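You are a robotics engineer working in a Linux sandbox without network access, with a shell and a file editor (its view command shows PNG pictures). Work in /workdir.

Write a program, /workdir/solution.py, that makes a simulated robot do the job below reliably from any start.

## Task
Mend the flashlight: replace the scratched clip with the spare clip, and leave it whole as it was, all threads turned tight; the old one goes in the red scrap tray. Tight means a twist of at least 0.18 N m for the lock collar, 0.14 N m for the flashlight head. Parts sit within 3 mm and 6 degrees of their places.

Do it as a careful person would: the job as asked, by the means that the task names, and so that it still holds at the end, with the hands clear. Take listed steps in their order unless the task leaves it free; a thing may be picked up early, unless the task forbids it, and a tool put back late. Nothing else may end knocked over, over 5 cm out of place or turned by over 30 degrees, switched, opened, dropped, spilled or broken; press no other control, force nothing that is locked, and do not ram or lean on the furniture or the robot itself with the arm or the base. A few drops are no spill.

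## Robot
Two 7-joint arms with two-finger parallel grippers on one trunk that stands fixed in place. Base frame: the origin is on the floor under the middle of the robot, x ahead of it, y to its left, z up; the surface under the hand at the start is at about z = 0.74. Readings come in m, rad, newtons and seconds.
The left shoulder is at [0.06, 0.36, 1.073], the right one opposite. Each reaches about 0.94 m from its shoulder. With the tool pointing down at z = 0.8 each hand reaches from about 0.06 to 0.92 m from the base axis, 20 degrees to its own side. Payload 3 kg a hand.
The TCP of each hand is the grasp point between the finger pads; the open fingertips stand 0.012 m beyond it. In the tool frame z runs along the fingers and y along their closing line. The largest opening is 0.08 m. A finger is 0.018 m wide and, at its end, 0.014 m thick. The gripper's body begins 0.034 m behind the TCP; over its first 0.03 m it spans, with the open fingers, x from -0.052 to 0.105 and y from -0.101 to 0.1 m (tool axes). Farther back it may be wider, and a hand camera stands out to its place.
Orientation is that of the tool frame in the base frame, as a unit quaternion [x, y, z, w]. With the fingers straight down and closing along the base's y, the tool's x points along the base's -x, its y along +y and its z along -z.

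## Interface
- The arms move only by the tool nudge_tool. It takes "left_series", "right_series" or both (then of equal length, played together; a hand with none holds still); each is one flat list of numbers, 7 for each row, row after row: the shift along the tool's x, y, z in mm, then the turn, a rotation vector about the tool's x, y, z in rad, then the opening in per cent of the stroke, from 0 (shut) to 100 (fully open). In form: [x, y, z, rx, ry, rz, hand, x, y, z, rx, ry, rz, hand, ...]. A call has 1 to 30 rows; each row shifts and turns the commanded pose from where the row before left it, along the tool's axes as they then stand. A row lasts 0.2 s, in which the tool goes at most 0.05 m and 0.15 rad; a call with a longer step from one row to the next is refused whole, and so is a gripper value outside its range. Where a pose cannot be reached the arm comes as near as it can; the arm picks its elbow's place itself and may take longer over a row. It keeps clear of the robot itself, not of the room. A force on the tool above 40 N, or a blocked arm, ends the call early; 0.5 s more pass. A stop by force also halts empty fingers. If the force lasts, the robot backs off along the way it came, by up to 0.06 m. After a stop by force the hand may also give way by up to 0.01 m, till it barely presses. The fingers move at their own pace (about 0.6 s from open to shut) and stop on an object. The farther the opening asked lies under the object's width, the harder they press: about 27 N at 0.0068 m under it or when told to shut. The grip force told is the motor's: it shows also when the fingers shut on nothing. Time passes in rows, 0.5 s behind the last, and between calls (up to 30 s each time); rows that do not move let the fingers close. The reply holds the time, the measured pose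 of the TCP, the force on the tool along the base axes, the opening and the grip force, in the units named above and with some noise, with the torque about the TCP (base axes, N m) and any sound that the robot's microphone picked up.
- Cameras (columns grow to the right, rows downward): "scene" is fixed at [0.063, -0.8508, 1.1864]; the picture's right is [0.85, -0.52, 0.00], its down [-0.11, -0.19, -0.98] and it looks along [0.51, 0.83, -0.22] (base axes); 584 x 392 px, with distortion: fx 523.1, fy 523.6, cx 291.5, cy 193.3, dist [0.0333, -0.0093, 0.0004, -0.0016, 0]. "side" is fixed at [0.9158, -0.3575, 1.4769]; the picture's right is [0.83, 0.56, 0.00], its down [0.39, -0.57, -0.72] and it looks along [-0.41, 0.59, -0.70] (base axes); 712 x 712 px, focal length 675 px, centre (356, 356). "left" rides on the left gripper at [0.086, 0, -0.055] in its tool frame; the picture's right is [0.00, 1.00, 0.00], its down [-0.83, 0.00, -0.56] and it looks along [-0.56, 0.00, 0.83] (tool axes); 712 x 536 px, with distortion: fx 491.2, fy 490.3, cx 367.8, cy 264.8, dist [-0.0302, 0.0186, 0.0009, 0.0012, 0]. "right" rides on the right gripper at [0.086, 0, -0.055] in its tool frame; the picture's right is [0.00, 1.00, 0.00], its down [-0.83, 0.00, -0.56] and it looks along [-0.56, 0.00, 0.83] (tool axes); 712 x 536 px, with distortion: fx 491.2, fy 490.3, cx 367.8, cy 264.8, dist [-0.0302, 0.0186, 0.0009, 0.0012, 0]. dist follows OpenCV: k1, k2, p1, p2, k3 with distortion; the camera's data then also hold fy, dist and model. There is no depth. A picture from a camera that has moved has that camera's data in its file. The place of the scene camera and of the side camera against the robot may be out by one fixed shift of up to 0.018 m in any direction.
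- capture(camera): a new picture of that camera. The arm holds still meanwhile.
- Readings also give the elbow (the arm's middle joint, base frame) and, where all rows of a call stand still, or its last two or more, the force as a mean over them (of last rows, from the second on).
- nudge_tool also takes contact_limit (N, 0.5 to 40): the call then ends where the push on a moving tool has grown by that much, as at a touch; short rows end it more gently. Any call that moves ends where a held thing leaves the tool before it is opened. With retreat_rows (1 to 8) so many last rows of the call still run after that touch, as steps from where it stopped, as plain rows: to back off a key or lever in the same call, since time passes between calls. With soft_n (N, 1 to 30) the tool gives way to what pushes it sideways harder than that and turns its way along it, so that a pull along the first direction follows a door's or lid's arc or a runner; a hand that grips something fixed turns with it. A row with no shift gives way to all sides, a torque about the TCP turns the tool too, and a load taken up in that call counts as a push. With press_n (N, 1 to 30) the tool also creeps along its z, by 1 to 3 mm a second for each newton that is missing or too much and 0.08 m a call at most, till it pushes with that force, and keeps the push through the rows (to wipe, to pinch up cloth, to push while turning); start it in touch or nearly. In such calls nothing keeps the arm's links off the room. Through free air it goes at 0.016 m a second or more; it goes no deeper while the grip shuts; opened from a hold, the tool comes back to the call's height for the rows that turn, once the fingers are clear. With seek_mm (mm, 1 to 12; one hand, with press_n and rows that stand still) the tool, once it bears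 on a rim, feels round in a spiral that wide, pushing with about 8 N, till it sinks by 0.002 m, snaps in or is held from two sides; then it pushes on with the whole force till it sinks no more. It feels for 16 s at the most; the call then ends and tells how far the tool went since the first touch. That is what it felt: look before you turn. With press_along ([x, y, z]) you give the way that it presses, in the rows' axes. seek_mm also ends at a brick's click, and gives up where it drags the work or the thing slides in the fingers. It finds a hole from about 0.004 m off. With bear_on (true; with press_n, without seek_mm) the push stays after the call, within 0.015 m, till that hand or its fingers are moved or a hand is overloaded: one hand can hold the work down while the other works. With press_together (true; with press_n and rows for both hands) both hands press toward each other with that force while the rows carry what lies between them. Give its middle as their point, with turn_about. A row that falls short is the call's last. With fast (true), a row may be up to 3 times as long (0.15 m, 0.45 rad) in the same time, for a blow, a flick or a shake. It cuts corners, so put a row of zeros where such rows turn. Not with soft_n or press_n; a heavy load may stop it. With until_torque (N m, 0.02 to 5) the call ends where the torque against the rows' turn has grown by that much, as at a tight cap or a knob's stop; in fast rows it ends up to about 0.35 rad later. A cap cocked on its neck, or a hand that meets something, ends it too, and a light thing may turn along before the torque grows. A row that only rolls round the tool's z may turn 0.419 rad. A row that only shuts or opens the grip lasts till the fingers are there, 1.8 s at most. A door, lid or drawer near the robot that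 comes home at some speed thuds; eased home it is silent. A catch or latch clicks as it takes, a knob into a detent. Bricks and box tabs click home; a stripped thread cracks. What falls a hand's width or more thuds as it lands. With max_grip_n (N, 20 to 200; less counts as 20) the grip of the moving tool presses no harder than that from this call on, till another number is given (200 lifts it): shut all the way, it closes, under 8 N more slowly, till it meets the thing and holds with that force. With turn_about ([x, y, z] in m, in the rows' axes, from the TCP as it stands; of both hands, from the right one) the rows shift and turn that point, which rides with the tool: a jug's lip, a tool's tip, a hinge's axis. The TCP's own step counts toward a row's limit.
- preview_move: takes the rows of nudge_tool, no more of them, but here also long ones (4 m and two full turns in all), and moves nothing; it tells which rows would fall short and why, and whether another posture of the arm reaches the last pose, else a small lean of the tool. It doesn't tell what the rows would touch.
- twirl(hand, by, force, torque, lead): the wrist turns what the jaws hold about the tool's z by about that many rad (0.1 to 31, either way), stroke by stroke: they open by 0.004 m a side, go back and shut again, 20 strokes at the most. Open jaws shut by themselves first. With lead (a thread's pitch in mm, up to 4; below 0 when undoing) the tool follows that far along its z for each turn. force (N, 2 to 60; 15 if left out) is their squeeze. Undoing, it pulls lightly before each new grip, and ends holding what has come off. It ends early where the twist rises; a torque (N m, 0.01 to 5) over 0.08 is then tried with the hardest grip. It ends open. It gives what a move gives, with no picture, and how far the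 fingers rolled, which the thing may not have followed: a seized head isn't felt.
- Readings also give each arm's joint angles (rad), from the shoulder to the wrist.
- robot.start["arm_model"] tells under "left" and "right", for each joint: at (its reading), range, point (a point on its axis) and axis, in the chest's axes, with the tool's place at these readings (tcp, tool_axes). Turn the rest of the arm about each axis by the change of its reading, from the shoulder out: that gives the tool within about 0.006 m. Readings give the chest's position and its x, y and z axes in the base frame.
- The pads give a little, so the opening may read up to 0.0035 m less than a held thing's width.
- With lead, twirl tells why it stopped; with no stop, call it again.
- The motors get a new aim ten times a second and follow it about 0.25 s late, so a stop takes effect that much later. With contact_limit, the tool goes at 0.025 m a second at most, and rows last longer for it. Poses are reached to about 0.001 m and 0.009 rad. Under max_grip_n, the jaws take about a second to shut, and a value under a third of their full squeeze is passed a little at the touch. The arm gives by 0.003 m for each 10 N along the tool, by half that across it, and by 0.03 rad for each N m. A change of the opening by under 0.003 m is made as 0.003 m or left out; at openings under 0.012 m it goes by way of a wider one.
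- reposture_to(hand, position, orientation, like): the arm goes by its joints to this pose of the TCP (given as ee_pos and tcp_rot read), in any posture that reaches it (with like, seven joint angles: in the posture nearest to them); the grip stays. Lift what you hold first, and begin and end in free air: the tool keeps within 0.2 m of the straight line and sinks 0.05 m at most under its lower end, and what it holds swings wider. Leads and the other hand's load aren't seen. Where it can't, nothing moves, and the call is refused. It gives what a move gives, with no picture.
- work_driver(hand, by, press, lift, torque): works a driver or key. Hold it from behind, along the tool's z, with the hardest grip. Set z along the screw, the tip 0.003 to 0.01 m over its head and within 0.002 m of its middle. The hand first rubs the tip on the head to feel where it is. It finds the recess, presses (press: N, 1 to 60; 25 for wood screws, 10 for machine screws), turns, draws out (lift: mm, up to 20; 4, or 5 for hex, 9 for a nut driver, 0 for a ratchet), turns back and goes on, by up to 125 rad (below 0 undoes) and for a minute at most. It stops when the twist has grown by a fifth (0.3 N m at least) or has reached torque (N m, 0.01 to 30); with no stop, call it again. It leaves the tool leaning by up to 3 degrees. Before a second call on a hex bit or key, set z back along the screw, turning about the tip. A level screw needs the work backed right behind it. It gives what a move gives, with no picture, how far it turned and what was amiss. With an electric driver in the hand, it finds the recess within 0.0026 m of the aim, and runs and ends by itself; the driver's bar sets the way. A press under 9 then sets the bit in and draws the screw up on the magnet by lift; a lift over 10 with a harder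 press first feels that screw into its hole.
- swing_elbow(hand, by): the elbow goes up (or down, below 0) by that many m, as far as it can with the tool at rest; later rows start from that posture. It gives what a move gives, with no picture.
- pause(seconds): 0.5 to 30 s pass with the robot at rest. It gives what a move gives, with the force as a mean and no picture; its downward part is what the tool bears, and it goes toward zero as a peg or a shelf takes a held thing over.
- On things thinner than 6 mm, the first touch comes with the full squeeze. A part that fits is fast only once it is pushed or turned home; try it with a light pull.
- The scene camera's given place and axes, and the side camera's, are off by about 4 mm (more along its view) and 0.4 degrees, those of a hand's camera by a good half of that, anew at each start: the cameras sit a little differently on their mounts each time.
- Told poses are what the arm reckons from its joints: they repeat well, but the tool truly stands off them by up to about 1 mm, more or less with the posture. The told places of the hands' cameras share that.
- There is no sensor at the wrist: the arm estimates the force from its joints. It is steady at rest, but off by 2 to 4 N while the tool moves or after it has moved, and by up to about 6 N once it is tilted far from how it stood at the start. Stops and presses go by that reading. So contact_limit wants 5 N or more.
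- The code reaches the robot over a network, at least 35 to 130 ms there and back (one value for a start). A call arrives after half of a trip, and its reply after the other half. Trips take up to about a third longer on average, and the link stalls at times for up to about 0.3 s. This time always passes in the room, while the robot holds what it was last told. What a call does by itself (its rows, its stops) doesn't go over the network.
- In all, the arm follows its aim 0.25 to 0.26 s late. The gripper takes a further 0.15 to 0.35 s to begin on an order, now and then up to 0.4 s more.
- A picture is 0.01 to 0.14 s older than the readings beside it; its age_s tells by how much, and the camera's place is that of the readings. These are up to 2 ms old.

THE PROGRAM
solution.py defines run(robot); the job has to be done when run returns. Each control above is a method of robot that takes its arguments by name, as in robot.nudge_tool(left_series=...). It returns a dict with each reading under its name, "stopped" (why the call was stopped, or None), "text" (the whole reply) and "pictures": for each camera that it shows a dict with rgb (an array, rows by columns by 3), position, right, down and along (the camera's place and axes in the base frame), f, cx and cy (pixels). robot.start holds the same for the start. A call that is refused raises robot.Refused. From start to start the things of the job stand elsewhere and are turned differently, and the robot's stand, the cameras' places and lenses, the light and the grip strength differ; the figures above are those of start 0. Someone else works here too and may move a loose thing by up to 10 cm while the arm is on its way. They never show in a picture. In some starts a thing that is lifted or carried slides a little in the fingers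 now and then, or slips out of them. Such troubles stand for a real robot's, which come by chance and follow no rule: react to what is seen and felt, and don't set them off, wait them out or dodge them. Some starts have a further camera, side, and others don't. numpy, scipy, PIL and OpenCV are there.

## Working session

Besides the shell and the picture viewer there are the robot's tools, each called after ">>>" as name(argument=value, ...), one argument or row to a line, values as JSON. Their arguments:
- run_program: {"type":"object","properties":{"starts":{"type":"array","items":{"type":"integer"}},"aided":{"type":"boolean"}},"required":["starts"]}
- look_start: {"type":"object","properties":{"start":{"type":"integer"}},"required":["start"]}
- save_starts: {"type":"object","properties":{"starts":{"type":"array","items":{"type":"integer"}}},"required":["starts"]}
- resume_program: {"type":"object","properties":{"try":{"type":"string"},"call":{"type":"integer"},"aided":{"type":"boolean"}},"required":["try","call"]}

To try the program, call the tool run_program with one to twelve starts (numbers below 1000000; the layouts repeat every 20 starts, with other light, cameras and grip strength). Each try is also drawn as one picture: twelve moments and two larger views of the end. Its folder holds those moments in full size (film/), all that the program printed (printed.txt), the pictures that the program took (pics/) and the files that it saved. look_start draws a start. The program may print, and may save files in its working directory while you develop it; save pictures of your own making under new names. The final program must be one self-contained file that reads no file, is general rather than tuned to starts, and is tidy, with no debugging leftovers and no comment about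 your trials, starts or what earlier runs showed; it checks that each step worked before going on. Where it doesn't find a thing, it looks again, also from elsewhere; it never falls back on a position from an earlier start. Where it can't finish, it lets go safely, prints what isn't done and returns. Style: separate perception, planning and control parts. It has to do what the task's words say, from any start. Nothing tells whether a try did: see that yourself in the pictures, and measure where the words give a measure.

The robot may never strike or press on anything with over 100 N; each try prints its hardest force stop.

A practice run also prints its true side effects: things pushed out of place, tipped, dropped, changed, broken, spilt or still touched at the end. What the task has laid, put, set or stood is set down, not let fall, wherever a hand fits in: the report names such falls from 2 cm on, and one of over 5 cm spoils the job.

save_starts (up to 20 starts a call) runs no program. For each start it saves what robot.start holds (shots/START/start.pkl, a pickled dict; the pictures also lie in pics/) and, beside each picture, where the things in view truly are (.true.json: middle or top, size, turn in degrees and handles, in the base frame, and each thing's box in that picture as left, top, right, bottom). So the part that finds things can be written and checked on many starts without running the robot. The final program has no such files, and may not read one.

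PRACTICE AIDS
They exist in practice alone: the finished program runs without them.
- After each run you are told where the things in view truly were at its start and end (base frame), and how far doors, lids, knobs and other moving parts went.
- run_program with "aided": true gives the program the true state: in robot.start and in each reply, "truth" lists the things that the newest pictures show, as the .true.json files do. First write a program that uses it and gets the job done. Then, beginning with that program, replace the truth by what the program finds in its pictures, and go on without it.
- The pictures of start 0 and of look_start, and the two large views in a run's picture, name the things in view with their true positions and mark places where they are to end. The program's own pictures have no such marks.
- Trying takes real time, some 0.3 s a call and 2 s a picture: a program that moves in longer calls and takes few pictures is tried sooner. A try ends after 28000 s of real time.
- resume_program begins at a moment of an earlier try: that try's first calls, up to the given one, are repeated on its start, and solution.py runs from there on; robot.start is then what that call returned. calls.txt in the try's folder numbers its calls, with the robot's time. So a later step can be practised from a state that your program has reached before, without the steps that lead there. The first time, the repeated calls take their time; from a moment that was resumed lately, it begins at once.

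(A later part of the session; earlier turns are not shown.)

View /workdir/view/all_side.png

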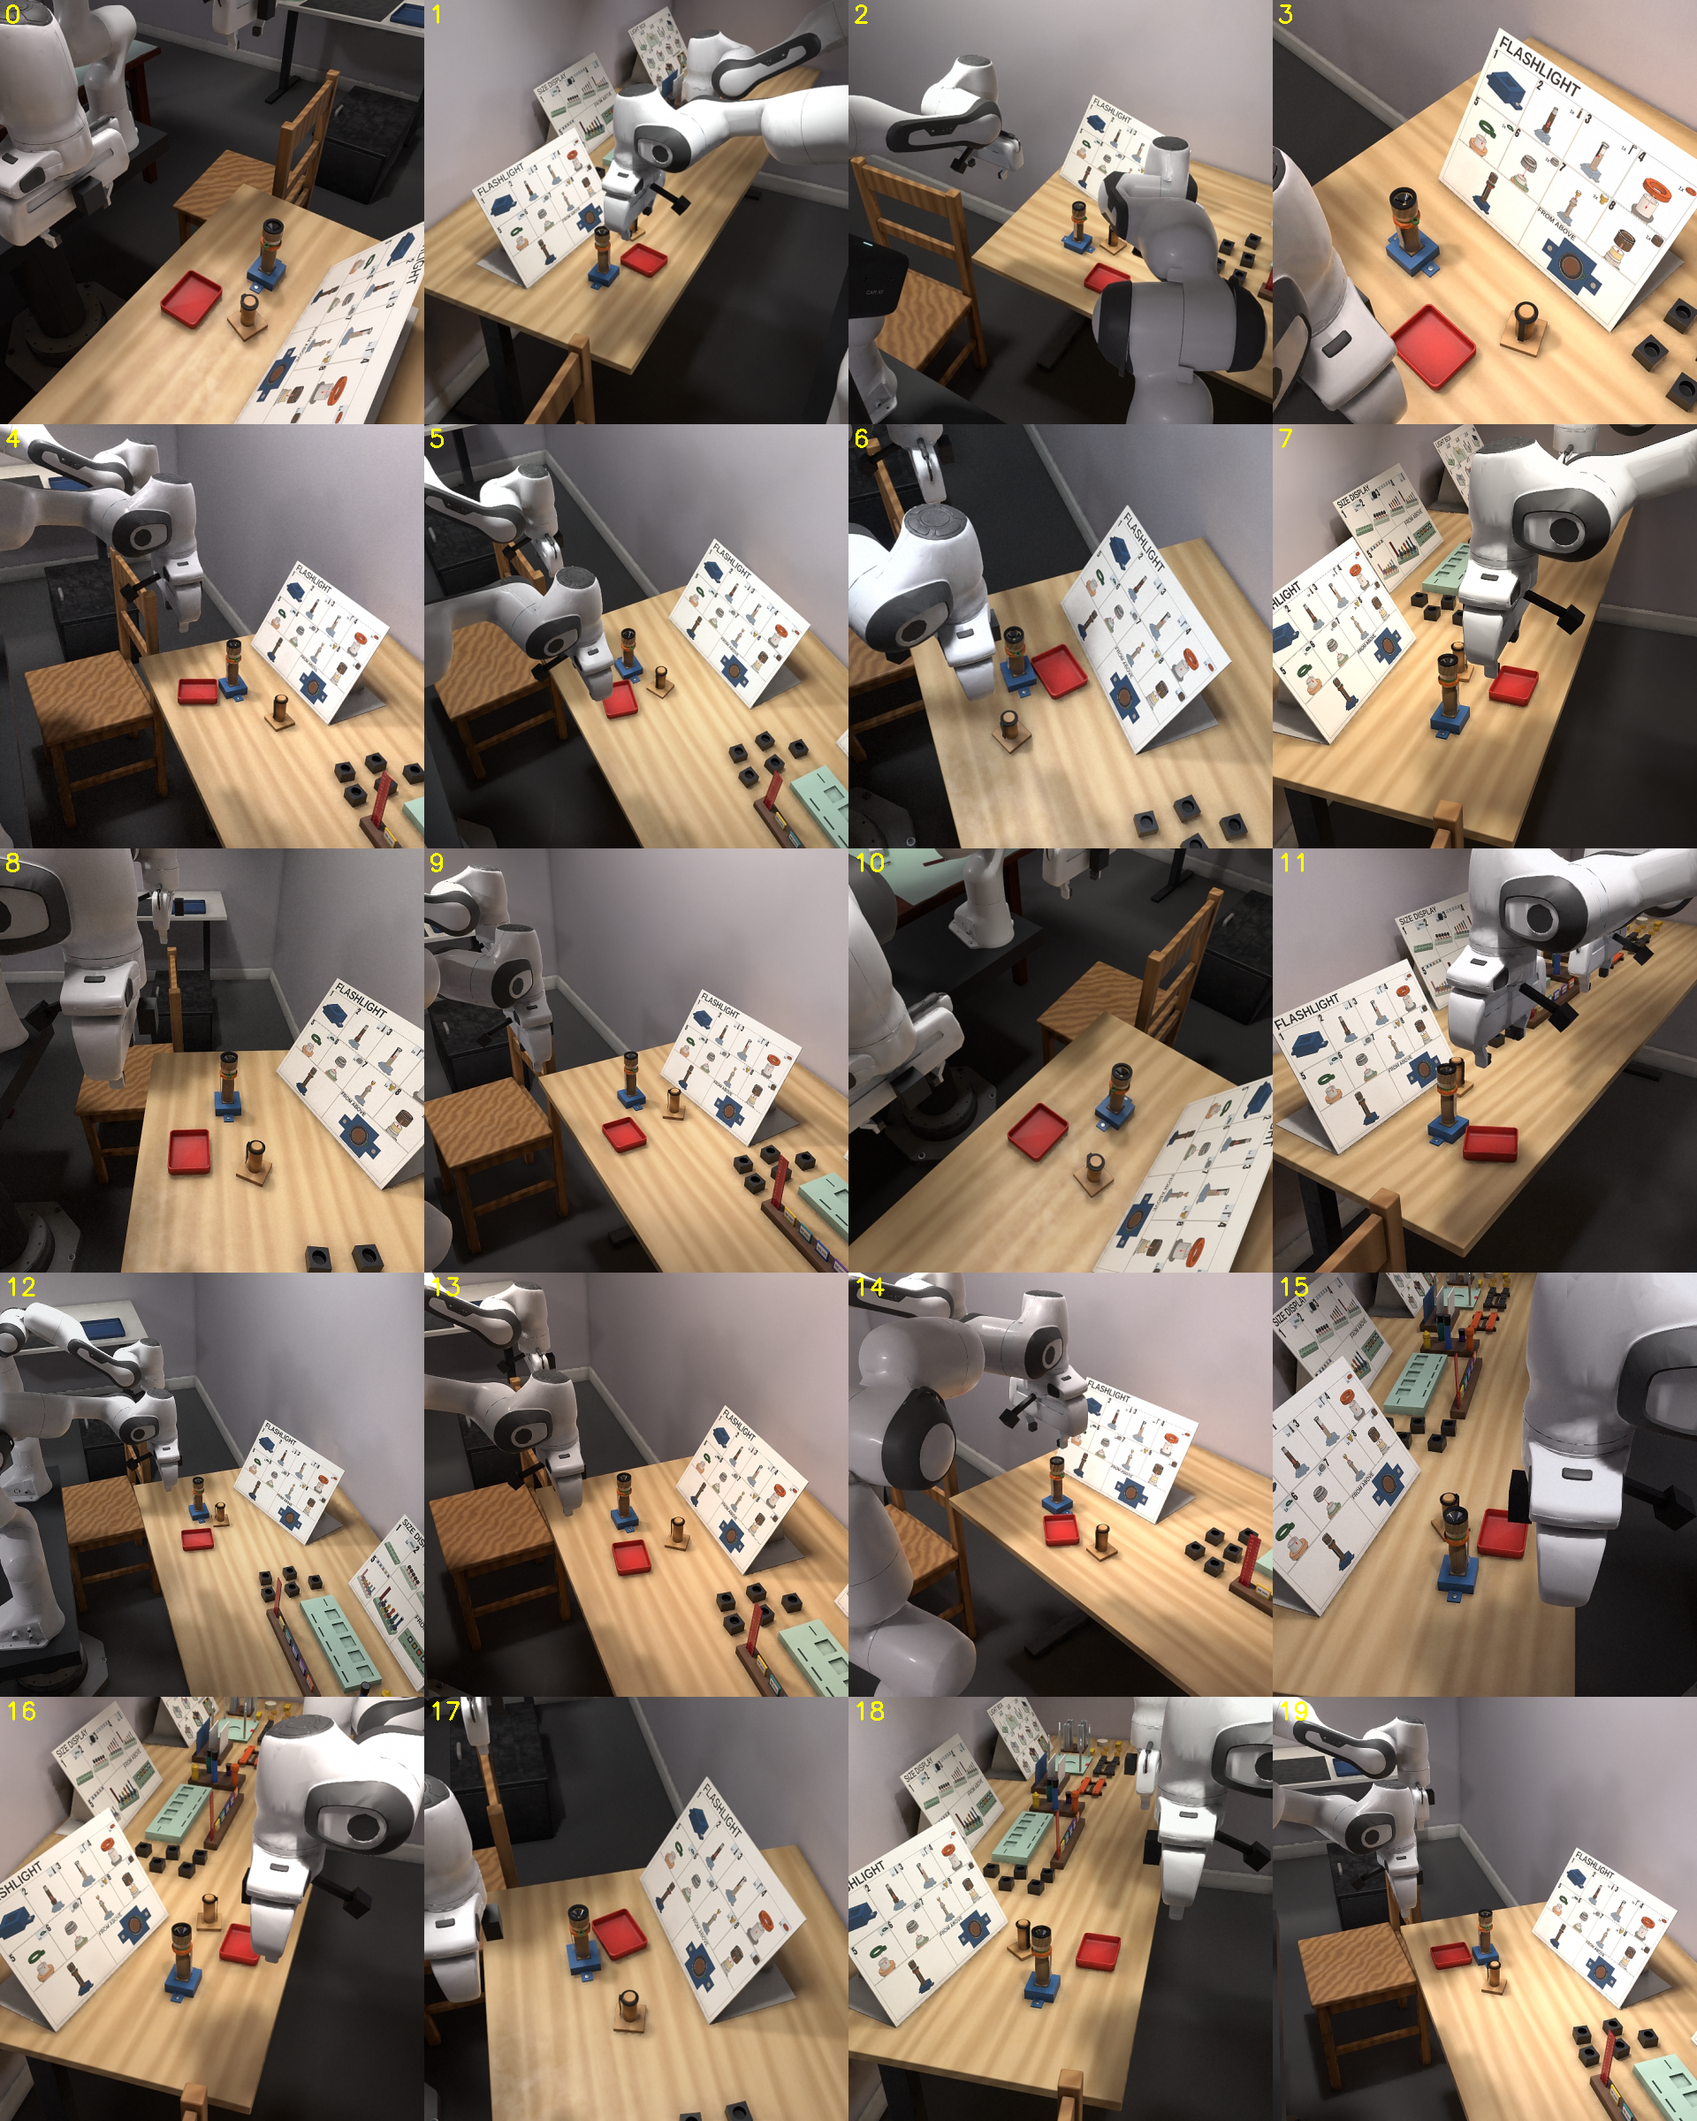

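View /workdir/view/all_scene.png

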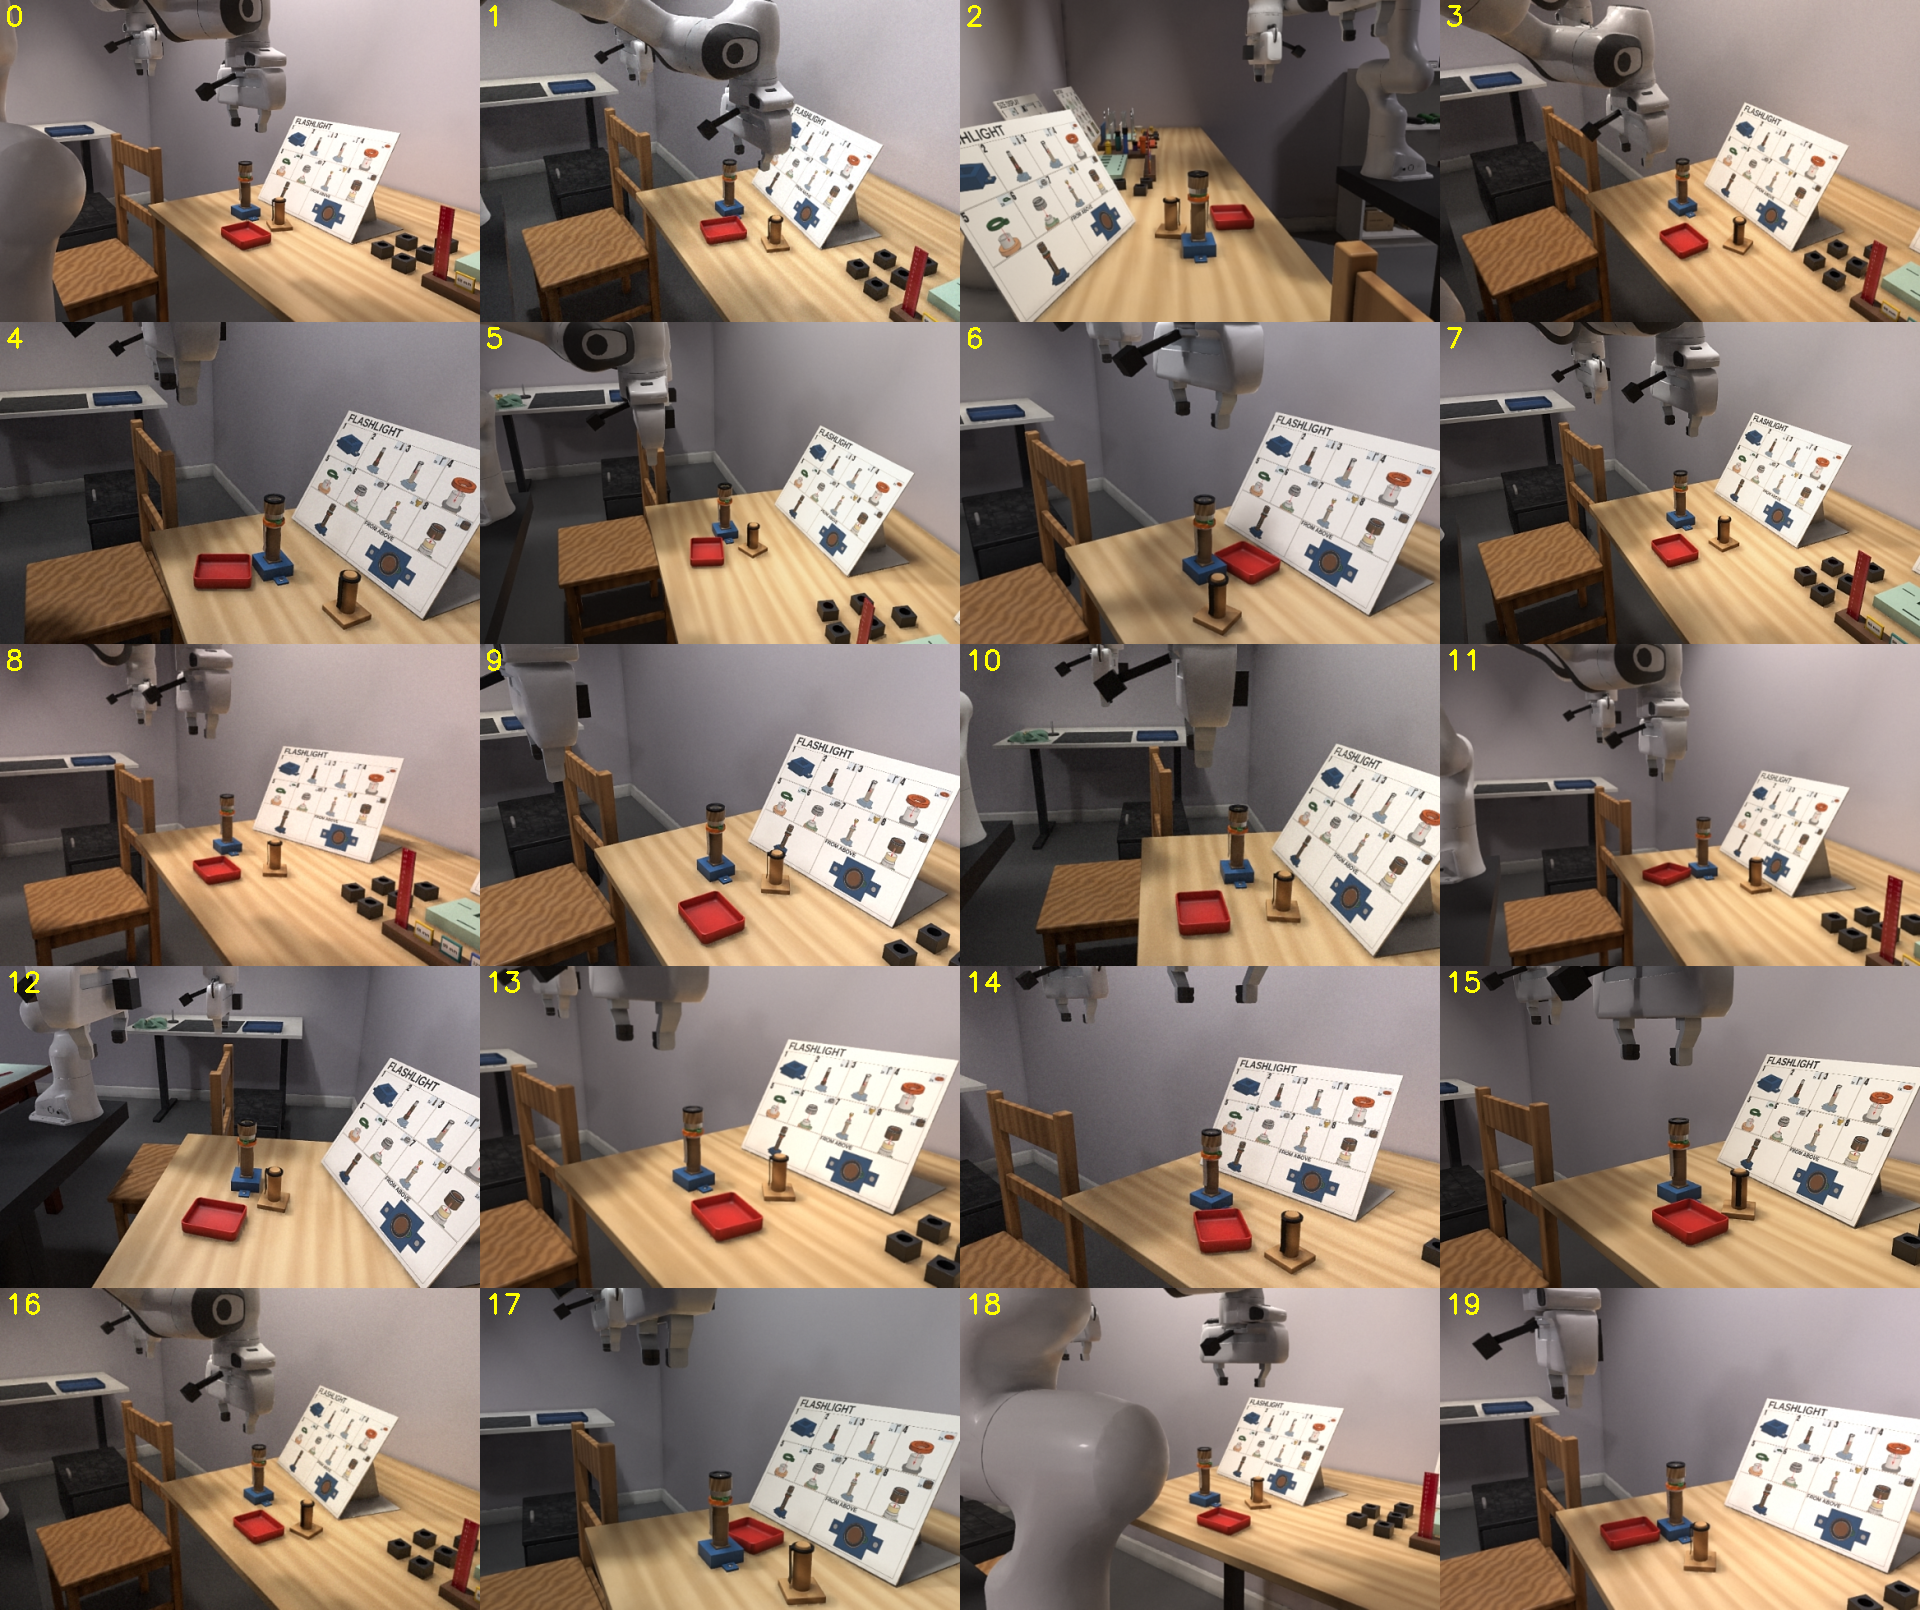

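View /workdir/view/all_right.png

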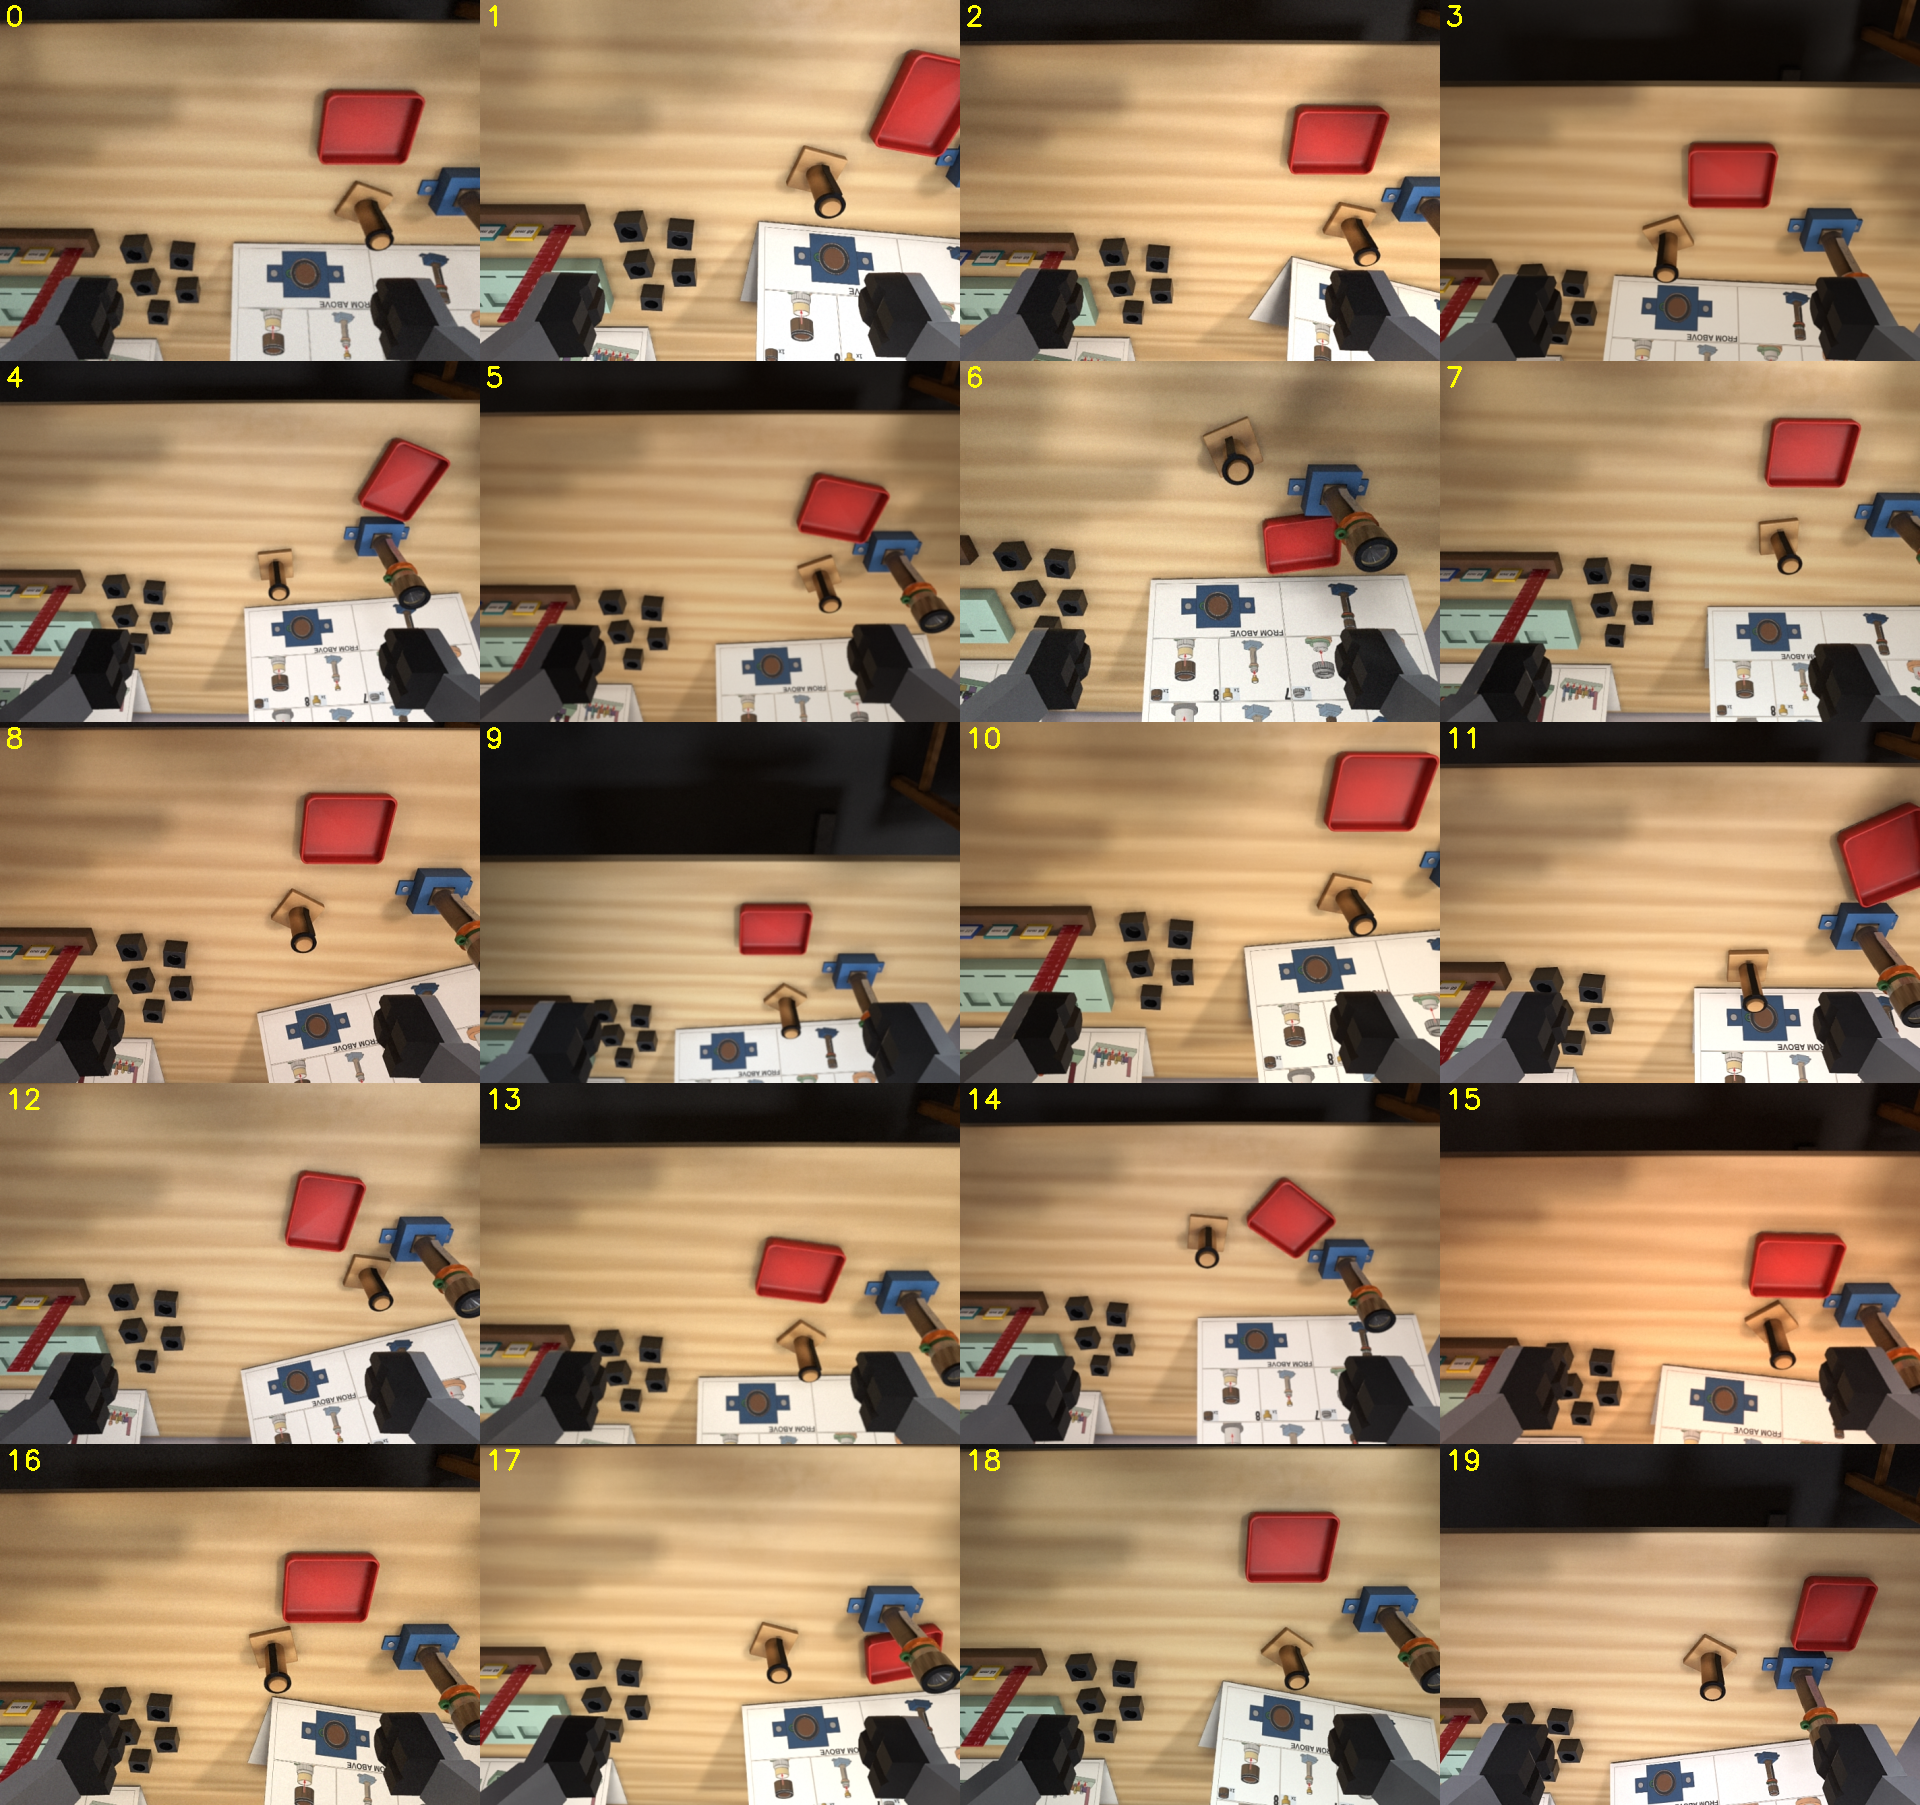

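```bash
cd /workdir; python3 -c "
import cv2,numpy as np
i=cv2.imread('shots/3/pics/000_side.png')
src=np.float32([[380,47],[760,290],[574,553],[279,300]])
M=cv2.getPerspectiveTransform(src,np.float32([[0,0],[1400,0],[1400,1000],[0,1000]]))
cv2.imwrite('view/card.png',cv2.warpPerspective(i,M,(1400,1000),flags=cv2.INTER_CUBIC))
"
```

```text
(no output)
```

View /workdir/view/card.png

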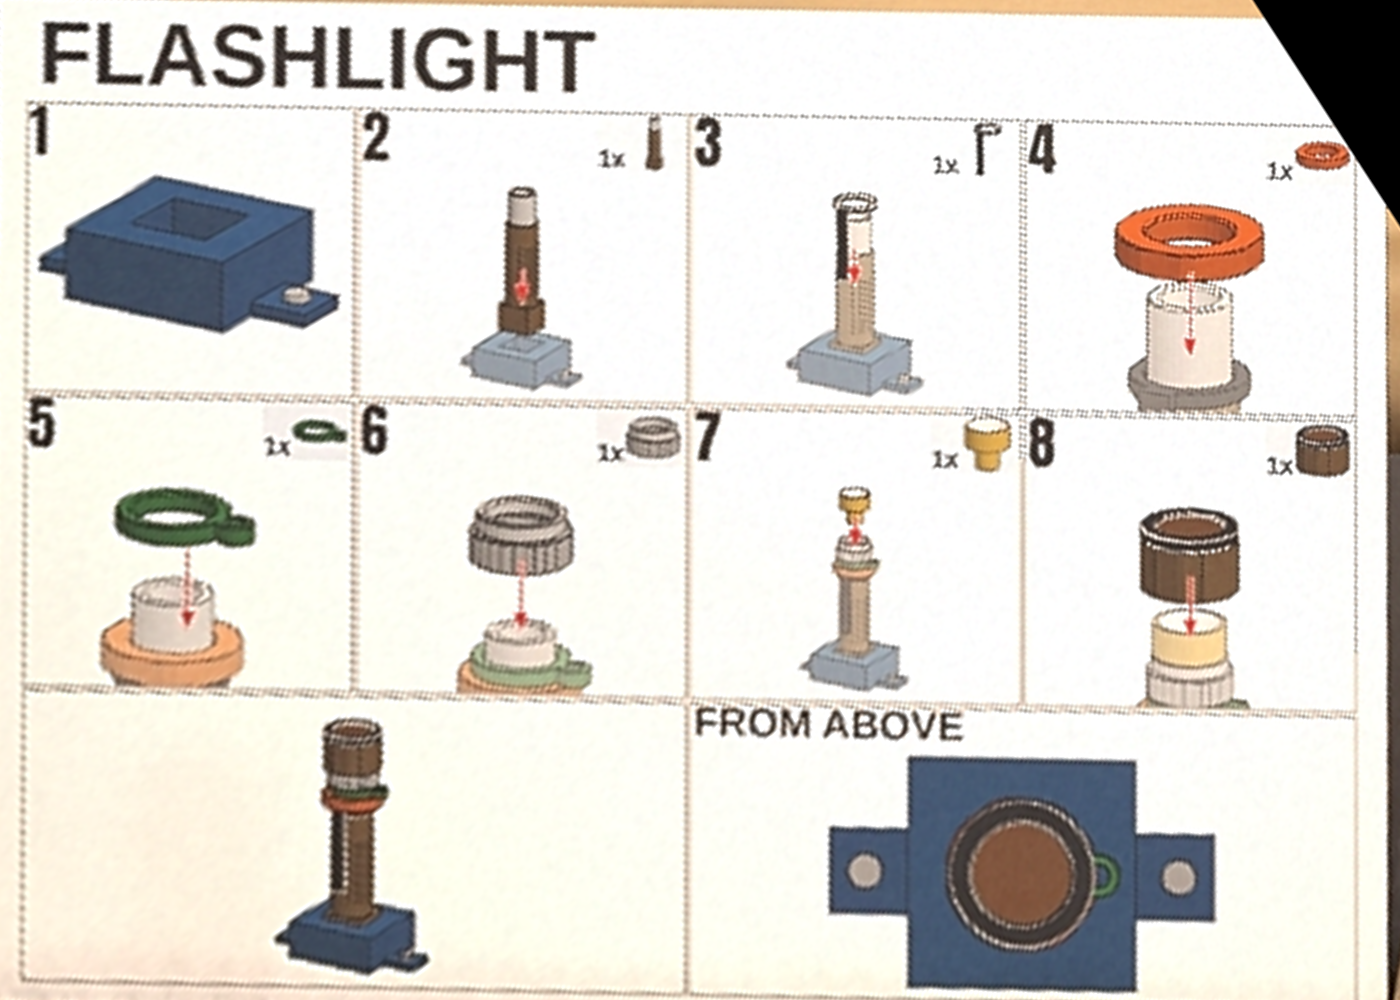

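```bash
cd /workdir; cat > tools/base.py <<'E'
import numpy as np, cv2, pickle
from scipy.spatial.transform import Rotation as Rot
DOWN = np.diag([-1.0, 1.0, -1.0])
def down(yaw=0.0, pitch=0.0):
    return Rot.from_euler('z', yaw).as_matrix() @ Rot.from_euler('y', -pitch).as_matrix() @ DOWN
class Arm:
    def __init__(s, robot, side):
        s.r, s.side, s.last = robot, side, robot.start
        s.open = 100.0 if robot.start[side+'_finger_gap']>0.078 else 0.0
        s.n=0
    @property
    def p(s): return np.array(s.last[s.side+'_ee_pos'])
    @property
    def R(s): return Rot.from_quat(s.last[s.side+'_tcp_rot']).as_matrix()
    def show(s, tag):
        L=s.last; k=s.side
        print(tag, 't=%.1f'%L['clock'], 'p', np.round(s.p*1000,1), 'rv', np.round(np.degrees(Rot.from_matrix(s.R@DOWN.T).as_rotvec()),2), 'F', L[k+'_ft_force'], 'T', L[k+'_ft_torque'], 'gap', L[k+'_finger_gap'], L[k+'_finger_force'], 'stop', L['stopped'], 'q', L[k+'_joint angles'], list(L.get('pictures',{})))
    def rows(s, rows, **kw):
        s.last = s.r.nudge_tool(**{s.side+'_series': [float(v) for r in rows for v in r]}, **kw)
        return s.last
    def go(s, p, R=None, step=0.03, turn=0.12, hold=0, **kw):
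        p0, R0 = s.p, s.R
        R = R0 if R is None else R
        rv = Rot.from_matrix(R0.T@R).as_rotvec()
        n = max(1, int(np.ceil(max(np.linalg.norm(p-p0)/step, np.linalg.norm(rv)/turn))))
        rows=[]
        for i in range(n):
            Ri = R0@Rot.from_rotvec(rv*i/n).as_matrix()
            rows.append([*(Ri.T@(np.array(p)-p0)/n*1000), *(rv/n), s.open])
        rows += [[0]*6+[s.open]]*hold
        for i in range(0,len(rows),30): s.rows(rows[i:i+30], **kw)
        return s.last
    def grip(s, pct, **kw):
        s.open=pct
        return s.rows([[0]*6+[pct]], **kw)
    def snap(s, name, cam=None):
        r = s.r.capture(camera=cam or s.side)
        s.last=r
        d={k:v for k,v in r.items()}
        pickle.dump(d, open(name+'.pkl','wb'))
        return r
E
cat > tools/e1.py <<'E'
def run(robot):
    T={t['name']:t for t in robot.start['truth']}
    print(robot.start['truth'])
    a=Arm(robot,'right')
    f=np.array(T['flashlight head']['centre']); g=np.array(T['clip peg']['centre'])
    a.go([f[0]-0.05,f[1],1.0],down()); a.show('a'); print(a.last['text'])
    a.go([f[0],f[1],0.96],down()); a.show('b'); a.snap('top1'); print(a.last['text'])
    a.go([f[0],f[1],0.93],down()); a.show('b'); a.snap('top2')
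    a.go([f[0],f[1],0.93],down(0.8)); a.show('b'); a.snap('top3')
    a.go([f[0],f[1],0.96],down(1.57)); a.show('b'); a.snap('top4')
    a.go([f[0]-0.08,f[1],0.96],down(0)); 
    a.go([f[0]-0.06,f[1],0.88],down(0,0.6)); a.show('b'); a.snap('side1')
    a.go([f[0]-0.06,f[1],0.96],down(0,0))
    a.go([g[0],g[1],0.96],down(0)); a.show('b')
    a.go([g[0],g[1],0.86],down(0)); a.show('b'); a.snap('peg1')
    a.go([g[0],g[1],1.0],down(0)); a.show('b')
E
cat tools/base.py tools/e1.py > solution.py
```

```text
(no output)
```

>>> run_program(
  starts=[3],
  aided=true,
)

```text
start 3: the program crashed; ended at 4 s after 3 calls; force stops 0; side effects: none; picture: runs/002_start3/film.png
truly, at the start (base frame, m): flashlight barrel middle [0.755, 0.07, 0.809], turned -90.0 degrees; spare clip middle [0.773, -0.165, 0.79], turned -66.0 degrees; grip ring middle [0.755, 0.07, 0.853], turned -90.0 degrees; lanyard ring middle [0.755, 0.065, 0.86], turned -90.0 degrees; lamp module middle [0.755, 0.07, 0.879], turned -90.0 degrees; lock collar middle [0.755, 0.07, 0.871], turned -90.0 degrees; flashlight head middle [0.755, 0.07, 0.887], turned -90.0 degrees; scratched clip middle [0.753, 0.07, 0.819], turned -90.0 degrees; red scrap tray top [0.66, -0.08, 0.744], turned -90.0 degrees; scrap tray middle [0.66, -0.08, 0.752], turned -90.0 degrees; clip peg middle [0.775, -0.165, 0.781], turned -66.0 degrees
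truly, at the end (base frame, m): flashlight barrel middle [0.755, 0.07, 0.809], turned -90.0 degrees; spare clip middle [0.773, -0.165, 0.79], turned -66.0 degrees; grip ring middle [0.755, 0.07, 0.853], turned -90.0 degrees; lanyard ring middle [0.755, 0.065, 0.86], turned -90.0 degrees; lamp module middle [0.755, 0.07, 0.879], turned -90.0 degrees; lock collar middle [0.755, 0.07, 0.871], turned -90.0 degrees; flashlight head middle [0.755, 0.07, 0.887], turned -90.0 degrees; scratched clip middle [0.753, 0.07, 0.819], turned -90.0 degrees; red scrap tray top [0.66, -0.08, 0.744], turned -90.0 degrees; scrap tray middle [0.66, -0.08, 0.752], turned -90.0 degrees; leaflet middle [0.98, -0.057, 0.873], turned -94.0 degrees; clip peg middle [0.775, -0.165, 0.781], turned -66.0 degrees
': 0, 'foot_top_z': [0.863, 0.88]}, {'name': 'flashlight head', 'centre': [0.755, 0.07, 0.887], 'size': [0.041, 0.039, 0.027], 'yaw': -90.0, 'tilt': 0, 'foot_top_z': [0.874, 0.901]}, {'name': 'scratched clip', 'centre': [0.753, 0.07, 0.819], 'size': [0.035, 0.037, 0.06], 'yaw': -90.0, 'tilt': 0, 'foot_top_z': [0.789, 0.849]}, {'name': 'red scrap tray', 'top': [0.66, -0.08, 0.744], 'size': [0.104, 0.084], 'yaw': -90.0}, {'name': 'scrap tray', 'centre': [0.66, -0.08, 0.752], 'size': [0.11, 0.09, 0.025], 'yaw': -90.0, 'tilt': 0, 'foot_top_z': [0.74, 0.765]}, {'name': 'clip peg', 'centre': [0.775, -0.165, 0.781], 'size': [0.06, 0.06, 0.083], 'yaw': -66.0, 'tilt': 0, 'foot_top_z': [0.74, 0.823]}]
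a t=2.7 p [ 704.9   69.7 1000.8] rv [-0.11  0.23  0.  ] F [-0.6, -1.8, -0.8] T [0.18, 0.0, -0.1] gap 0.0801 0.1 stop None q [0.518, 0.876, 0.129, 0.923, -0.101, 1.353, 0.625] []
clock: 2.7
left_ee_pos: [0.5748, 0.3266, 1.152]
left_tcp_rot: [0.001, 1.0, 0.0, 0.001]
left_ft_force: [-1.2, 0.9, 0.4]
left_ft_torque: [-0.21, -0.09, 0.04]
left_finger_gap: 0.0801
left_finger_force: 0.1
left_joint angles: [0.003, -0.141, 0.058, 2.023, 0.009, 1.258, 0.056]
left_elbow: [0.0971, 0.3549, 1.3969]
right_ee_pos: [0.7049, 0.0697, 1.0008]
right_tcp_rot: [0.0, 1.0, -0.001, -0.002]
right_ft_force: [-0.6, -1.8, -0.8]
right_ft_torque: [0.18, 0.0, -0.1]
right_finger_gap: 0.0801
right_finger_force: 0.1
right_joint angles: [0.518, 0.876, 0.129, 0.923, -0.101, 1.353, 0.625]
right_elbow: [0.3109, -0.2038, 1.2118]
right joints allow a turn about the tool's z of: [1.571, -4.363]
chest position: [-0.0004, -0.0001, 1.073]
chest axes: [[1.0, 0.0, 0.0002], [0.0, 1.0, 0.0002], [-0.0002, -0.0002, 1.0]]
b t=3.8 p [733.7  70.1 976.3] rv [ 0.11 -0.11  0.11] F [-2.1, -2.0, -1.7] T [0.2, -0.19, 0.03] gap 0.0801 0.1 stop None q [0.538, 1.155, 0.108, 0.48, -0.099, 1.506, 0.586] []
taken
Traceback (most recent call last):
  File "solution.py", line 49, in run
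    a.go([f[0],f[1],0.93],down()); a.show('b'); a.snap('top2')
    ~~~~^^^^^^^^^^^^^^^^^^^^^^^^^
  File "solution.py", line 22, in go
    p0, R0 = s.p, s.R
             ^^^
  File "solution.py", line 12, in p
    def p(s): return np.array(s.last[s.side+'_ee_pos'])
                              ~~~~~~^^^^^^^^^^^^^^^^^^
KeyError: 'right_ee_pos'
```

```bash
cd /workdir; cat > tools/truth.py <<'E'
import json,glob
def truth(s):
    T={}
    for f in glob.glob(f'/workdir/shots/{s}/pics/*.true.json'):
        for t in json.load(open(f))['things']: T[t['name']]=t
    return T
E
python3 -c "
import sys; sys.path.insert(0,'tools')
from truth import truth
import numpy as np
for s in range(20):
    T=truth(s)
    f=np.array(T['flashlight head']['centre'][:2]);c=np.array(T['spare clip']['centre'][:2]);t=np.array(T['red scrap tray']['top'][:2])
    L=np.array([.06,.36]);R=np.array([.06,-.36]);n=np.linalg.norm
    print(s,'L %.3f %.3f %.3f'%(n(f-L),n(c-L),n(t-L)),' R %.3f %.3f %.3f'%(n(f-R),n(c-R),n(t-R)), 'peg-fl',np.round(c-f,3),'tray-fl',np.round(t-f,3),T['spare clip']['yaw'], T.get('leaflet',{}).get('centre'))
"
sed -i 's/        s.last=r$//; s/d={k:v for k,v in r.items()}/d={**s.last, **r}/' tools/base.py
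sed -i "s/Arm(robot,'right')/Arm(robot,'left')/; s/    print(robot.start\['truth'\])//; s/; print(a.last\['text'\])//" tools/e1.py
cat tools/base.py tools/e1.py > solution.py; ls runs/*
```

```text
0 L 0.672 0.743 0.647  R 0.835 0.782 0.669 peg-fl [ 0.026 -0.128] tray-fl [-0.095 -0.15 ] -112.0 None
1 L 0.753 0.872 0.735  R 0.817 0.747 0.704 peg-fl [ 0.019 -0.211] tray-fl [-0.073 -0.101] -107.0 None
2 L 0.721 0.795 0.690  R 0.874 0.861 0.710 peg-fl [ 0.048 -0.094] tray-fl [-0.095 -0.15 ] -104.0 None
3 L 0.753 0.885 0.744  R 0.817 0.739 0.662 peg-fl [ 0.018 -0.235] tray-fl [-0.095 -0.15 ] -66.0 None
4 L 0.797 0.943 0.704  R 0.769 0.776 0.687 peg-fl [ 0.064 -0.169] tray-fl [-0.1    0.013] -83.0 None
5 L 0.774 0.867 0.754  R 0.792 0.794 0.680 peg-fl [ 0.05  -0.104] tray-fl [-0.078 -0.093] -65.0 None
6 L 0.642 0.680 0.729  R 0.664 0.547 0.724 peg-fl [-0.057 -0.133] tray-fl [ 0.086 -0.025] -67.0 None
7 L 0.735 0.844 0.716  R 0.845 0.801 0.685 peg-fl [ 0.043 -0.169] tray-fl [-0.095 -0.15 ] -82.0 None
8 L 0.774 0.912 0.775  R 0.792 0.758 0.643 peg-fl [ 0.041 -0.198] tray-fl [-0.095 -0.15 ] -120.0 None
9 L 0.721 0.833 0.690  R 0.874 0.881 0.710 peg-fl [ 0.081 -0.113] tray-fl [-0.095 -0.15 ] -127.0 None
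10 L 0.753 0.871 0.744  R 0.817 0.800 0.662 peg-fl [ 0.055 -0.152] tray-fl [-0.095 -0.15 ] -103.0 None
11 L 0.688 0.825 0.590  R 0.804 0.798 0.720 peg-fl [ 0.082 -0.15 ] tray-fl [-0.107 -0.001] -89.0 None
12 L 0.685 0.774 0.737  R 0.706 0.732 0.597 peg-fl [ 0.065 -0.064] tray-fl [-0.044 -0.15 ] -99.0 None
13 L 0.774 0.933 0.827  R 0.792 0.836 0.691 peg-fl [ 0.106 -0.139] tray-fl [-0.039 -0.164] -127.0 None
14 L 0.753 0.828 0.732  R 0.817 0.678 0.704 peg-fl [-0.048 -0.226] tray-fl [-0.074 -0.098] -96.0 None
15 L 0.753 0.845 0.745  R 0.817 0.794 0.701 peg-fl [ 0.039 -0.128] tray-fl [-0.069 -0.114] -51.0 None
16 L 0.753 0.861 0.744  R 0.817 0.732 0.662 peg-fl [ 0.004 -0.213] tray-fl [-0.095 -0.15 ] -75.0 None
17 L 0.754 0.898 0.808  R 0.725 0.730 0.822 peg-fl [ 0.065 -0.16 ] tray-fl [0.086 0.046] -108.0 None
18 L 0.753 0.879 0.744  R 0.817 0.830 0.662 peg-fl [ 0.078 -0.128] tray-fl [-0.095 -0.15 ] -127.0 None
19 L 0.774 0.827 0.674  R 0.792 0.718 0.721 peg-fl [-0.019 -0.137] tray-fl [-0.099  0.025] -123.0 None
calls.txt
film
film.png
pics
printed.txt
solution.py
top1.pkl
```

>>> run_program(
  starts=[0],
  aided=true,
)

```text
start 0: the program ran to its end; ended at 21 s after 17 calls; force stops 0; side effects: none; picture: runs/003_start0/film.png
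truly, at the start (base frame, m): flashlight barrel middle [0.705, 0.17, 0.809], turned -90.0 degrees; spare clip middle [0.731, 0.042, 0.79], turned -112.0 degrees; grip ring middle [0.705, 0.17, 0.853], turned -90.0 degrees; lanyard ring middle [0.705, 0.165, 0.86], turned -90.0 degrees; lamp module middle [0.705, 0.17, 0.879], turned -90.0 degrees; lock collar middle [0.705, 0.17, 0.871], turned -90.0 degrees; flashlight head middle [0.705, 0.17, 0.887], turned -90.0 degrees; scratched clip middle [0.703, 0.17, 0.819], turned -90.0 degrees; red scrap tray top [0.61, 0.02, 0.744], turned -90.0 degrees; scrap tray middle [0.61, 0.02, 0.752], turned -90.0 degrees; clip peg middle [0.733, 0.041, 0.781], turned -112.0 degrees; plinth middle [0.83, -0.225, 0.754], turned -97.0 degrees
truly, at the end (base frame, m): flashlight barrel middle [0.705, 0.17, 0.809], turned -90.0 degrees; spare clip middle [0.731, 0.042, 0.79], turned -112.0 degrees; grip ring middle [0.705, 0.17, 0.853], turned -90.0 degrees; lanyard ring middle [0.705, 0.165, 0.86], turned -90.0 degrees; lamp module middle [0.705, 0.17, 0.879], turned -90.0 degrees; lock collar middle [0.705, 0.17, 0.871], turned -90.0 degrees; flashlight head middle [0.705, 0.17, 0.887], turned -90.0 degrees; scratched clip middle [0.703, 0.17, 0.819], turned -90.0 degrees; red scrap tray top [0.61, 0.02, 0.744], turned -90.0 degrees; clip peg middle [0.733, 0.041, 0.781], turned -112.0 degrees; leaflet middle [0.911, 0.063, 0.873], turned -91.0 degrees; scrap tray middle [0.61, 0.02, 0.752], turned -90.0 degrees; plinth middle [0.83, -0.225, 0.754], turned -97.0 degrees; plinth middle [0.915, -0.225, 0.754], turned -88.0 degrees; plinth middle [0.815, -0.295, 0.754], turned -86.0 degrees; plinth middle [0.895, -0.295,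 0.754], turned -81.0 degrees
a t=2.8 p [ 654.3  169.3 1000.6] rv [0.11 0.11 0.  ] F [-0.7, 0.8, 1.1] T [0.0, 0.04, -0.22] gap 0.08 0.0 stop None q [0.175, 0.3, 0.148, 1.861, -0.054, 0.988, 0.346] []
b t=4.0 p [704.9 170.7 960. ] rv [0.   0.11 0.  ] F [0.0, -1.3, 0.6] T [0.1, -0.01, -0.1] gap 0.08 0.0 stop None q [0.173, 0.489, 0.131, 1.681, -0.073, 0.979, 0.33] []
b t=5.1 p [705.3 169.3 929.2] rv [-0.23 -0.23  0.  ] F [0.1, -0.4, 0.4] T [-0.07, 0.03, 0.1] gap 0.08 0.1 stop None q [0.175, 0.529, 0.129, 1.703, -0.079, 0.909, 0.333] []
b t=7.1 p [705.3 170.1 930.2] rv [ 0.    0.   46.16] F [0.6, 0.3, 0.3] T [0.1, -0.02, -0.02] gap 0.08 0.0 stop None q [0.295, 0.524, -0.01, 1.7, 0.007, 0.916, 1.087] []
b t=9.2 p [704.9 170.4 960.6] rv [-0.25  0.13 89.92] F [-0.1, -0.5, -0.9] T [0.03, -0.08, -0.12] gap 0.08 0.1 stop None q [0.403, 0.485, -0.136, 1.684, 0.08, 0.974, 1.806] []
b t=14.6 p [644.4 169.9 880.1] rv [ -0.12 -34.44  -0.35] F [0.0, -1.3, 1.2] T [0.05, -0.08, 0.06] gap 0.08 0.0 stop None q [0.869, 0.497, -0.658, 2.257, -0.764, -0.14, 1.145] []
b t=18.3 p [733.8  41.9 960.3] rv [0.11 0.   0.23] F [-0.2, -0.6, 0.4] T [0.11, 0.04, -0.07] gap 0.08 0.1 stop None q [0.314, 0.747, 0.185, 1.258, -0.14, 1.15, 0.513] []
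b t=19.6 p [733.7  40.  859.8] rv [ 0.   -0.23  0.23] F [0.9, -2.1, 1.5] T [0.18, 0.11, -0.05] gap 0.08 0.0 stop None q [0.325, 0.873, 0.166, 1.304, -0.155, 0.976, 0.522] []
b t=21.3 p [733.4  41.9 999.6] rv [-0.34  0.23 -0.34] F [-0.6, -0.9, -1.4] T [0.11, -0.15, -0.15] gap 0.08 0.2 stop None q [0.316, 0.714, 0.185, 1.211, -0.122, 1.229, 0.49] []
```

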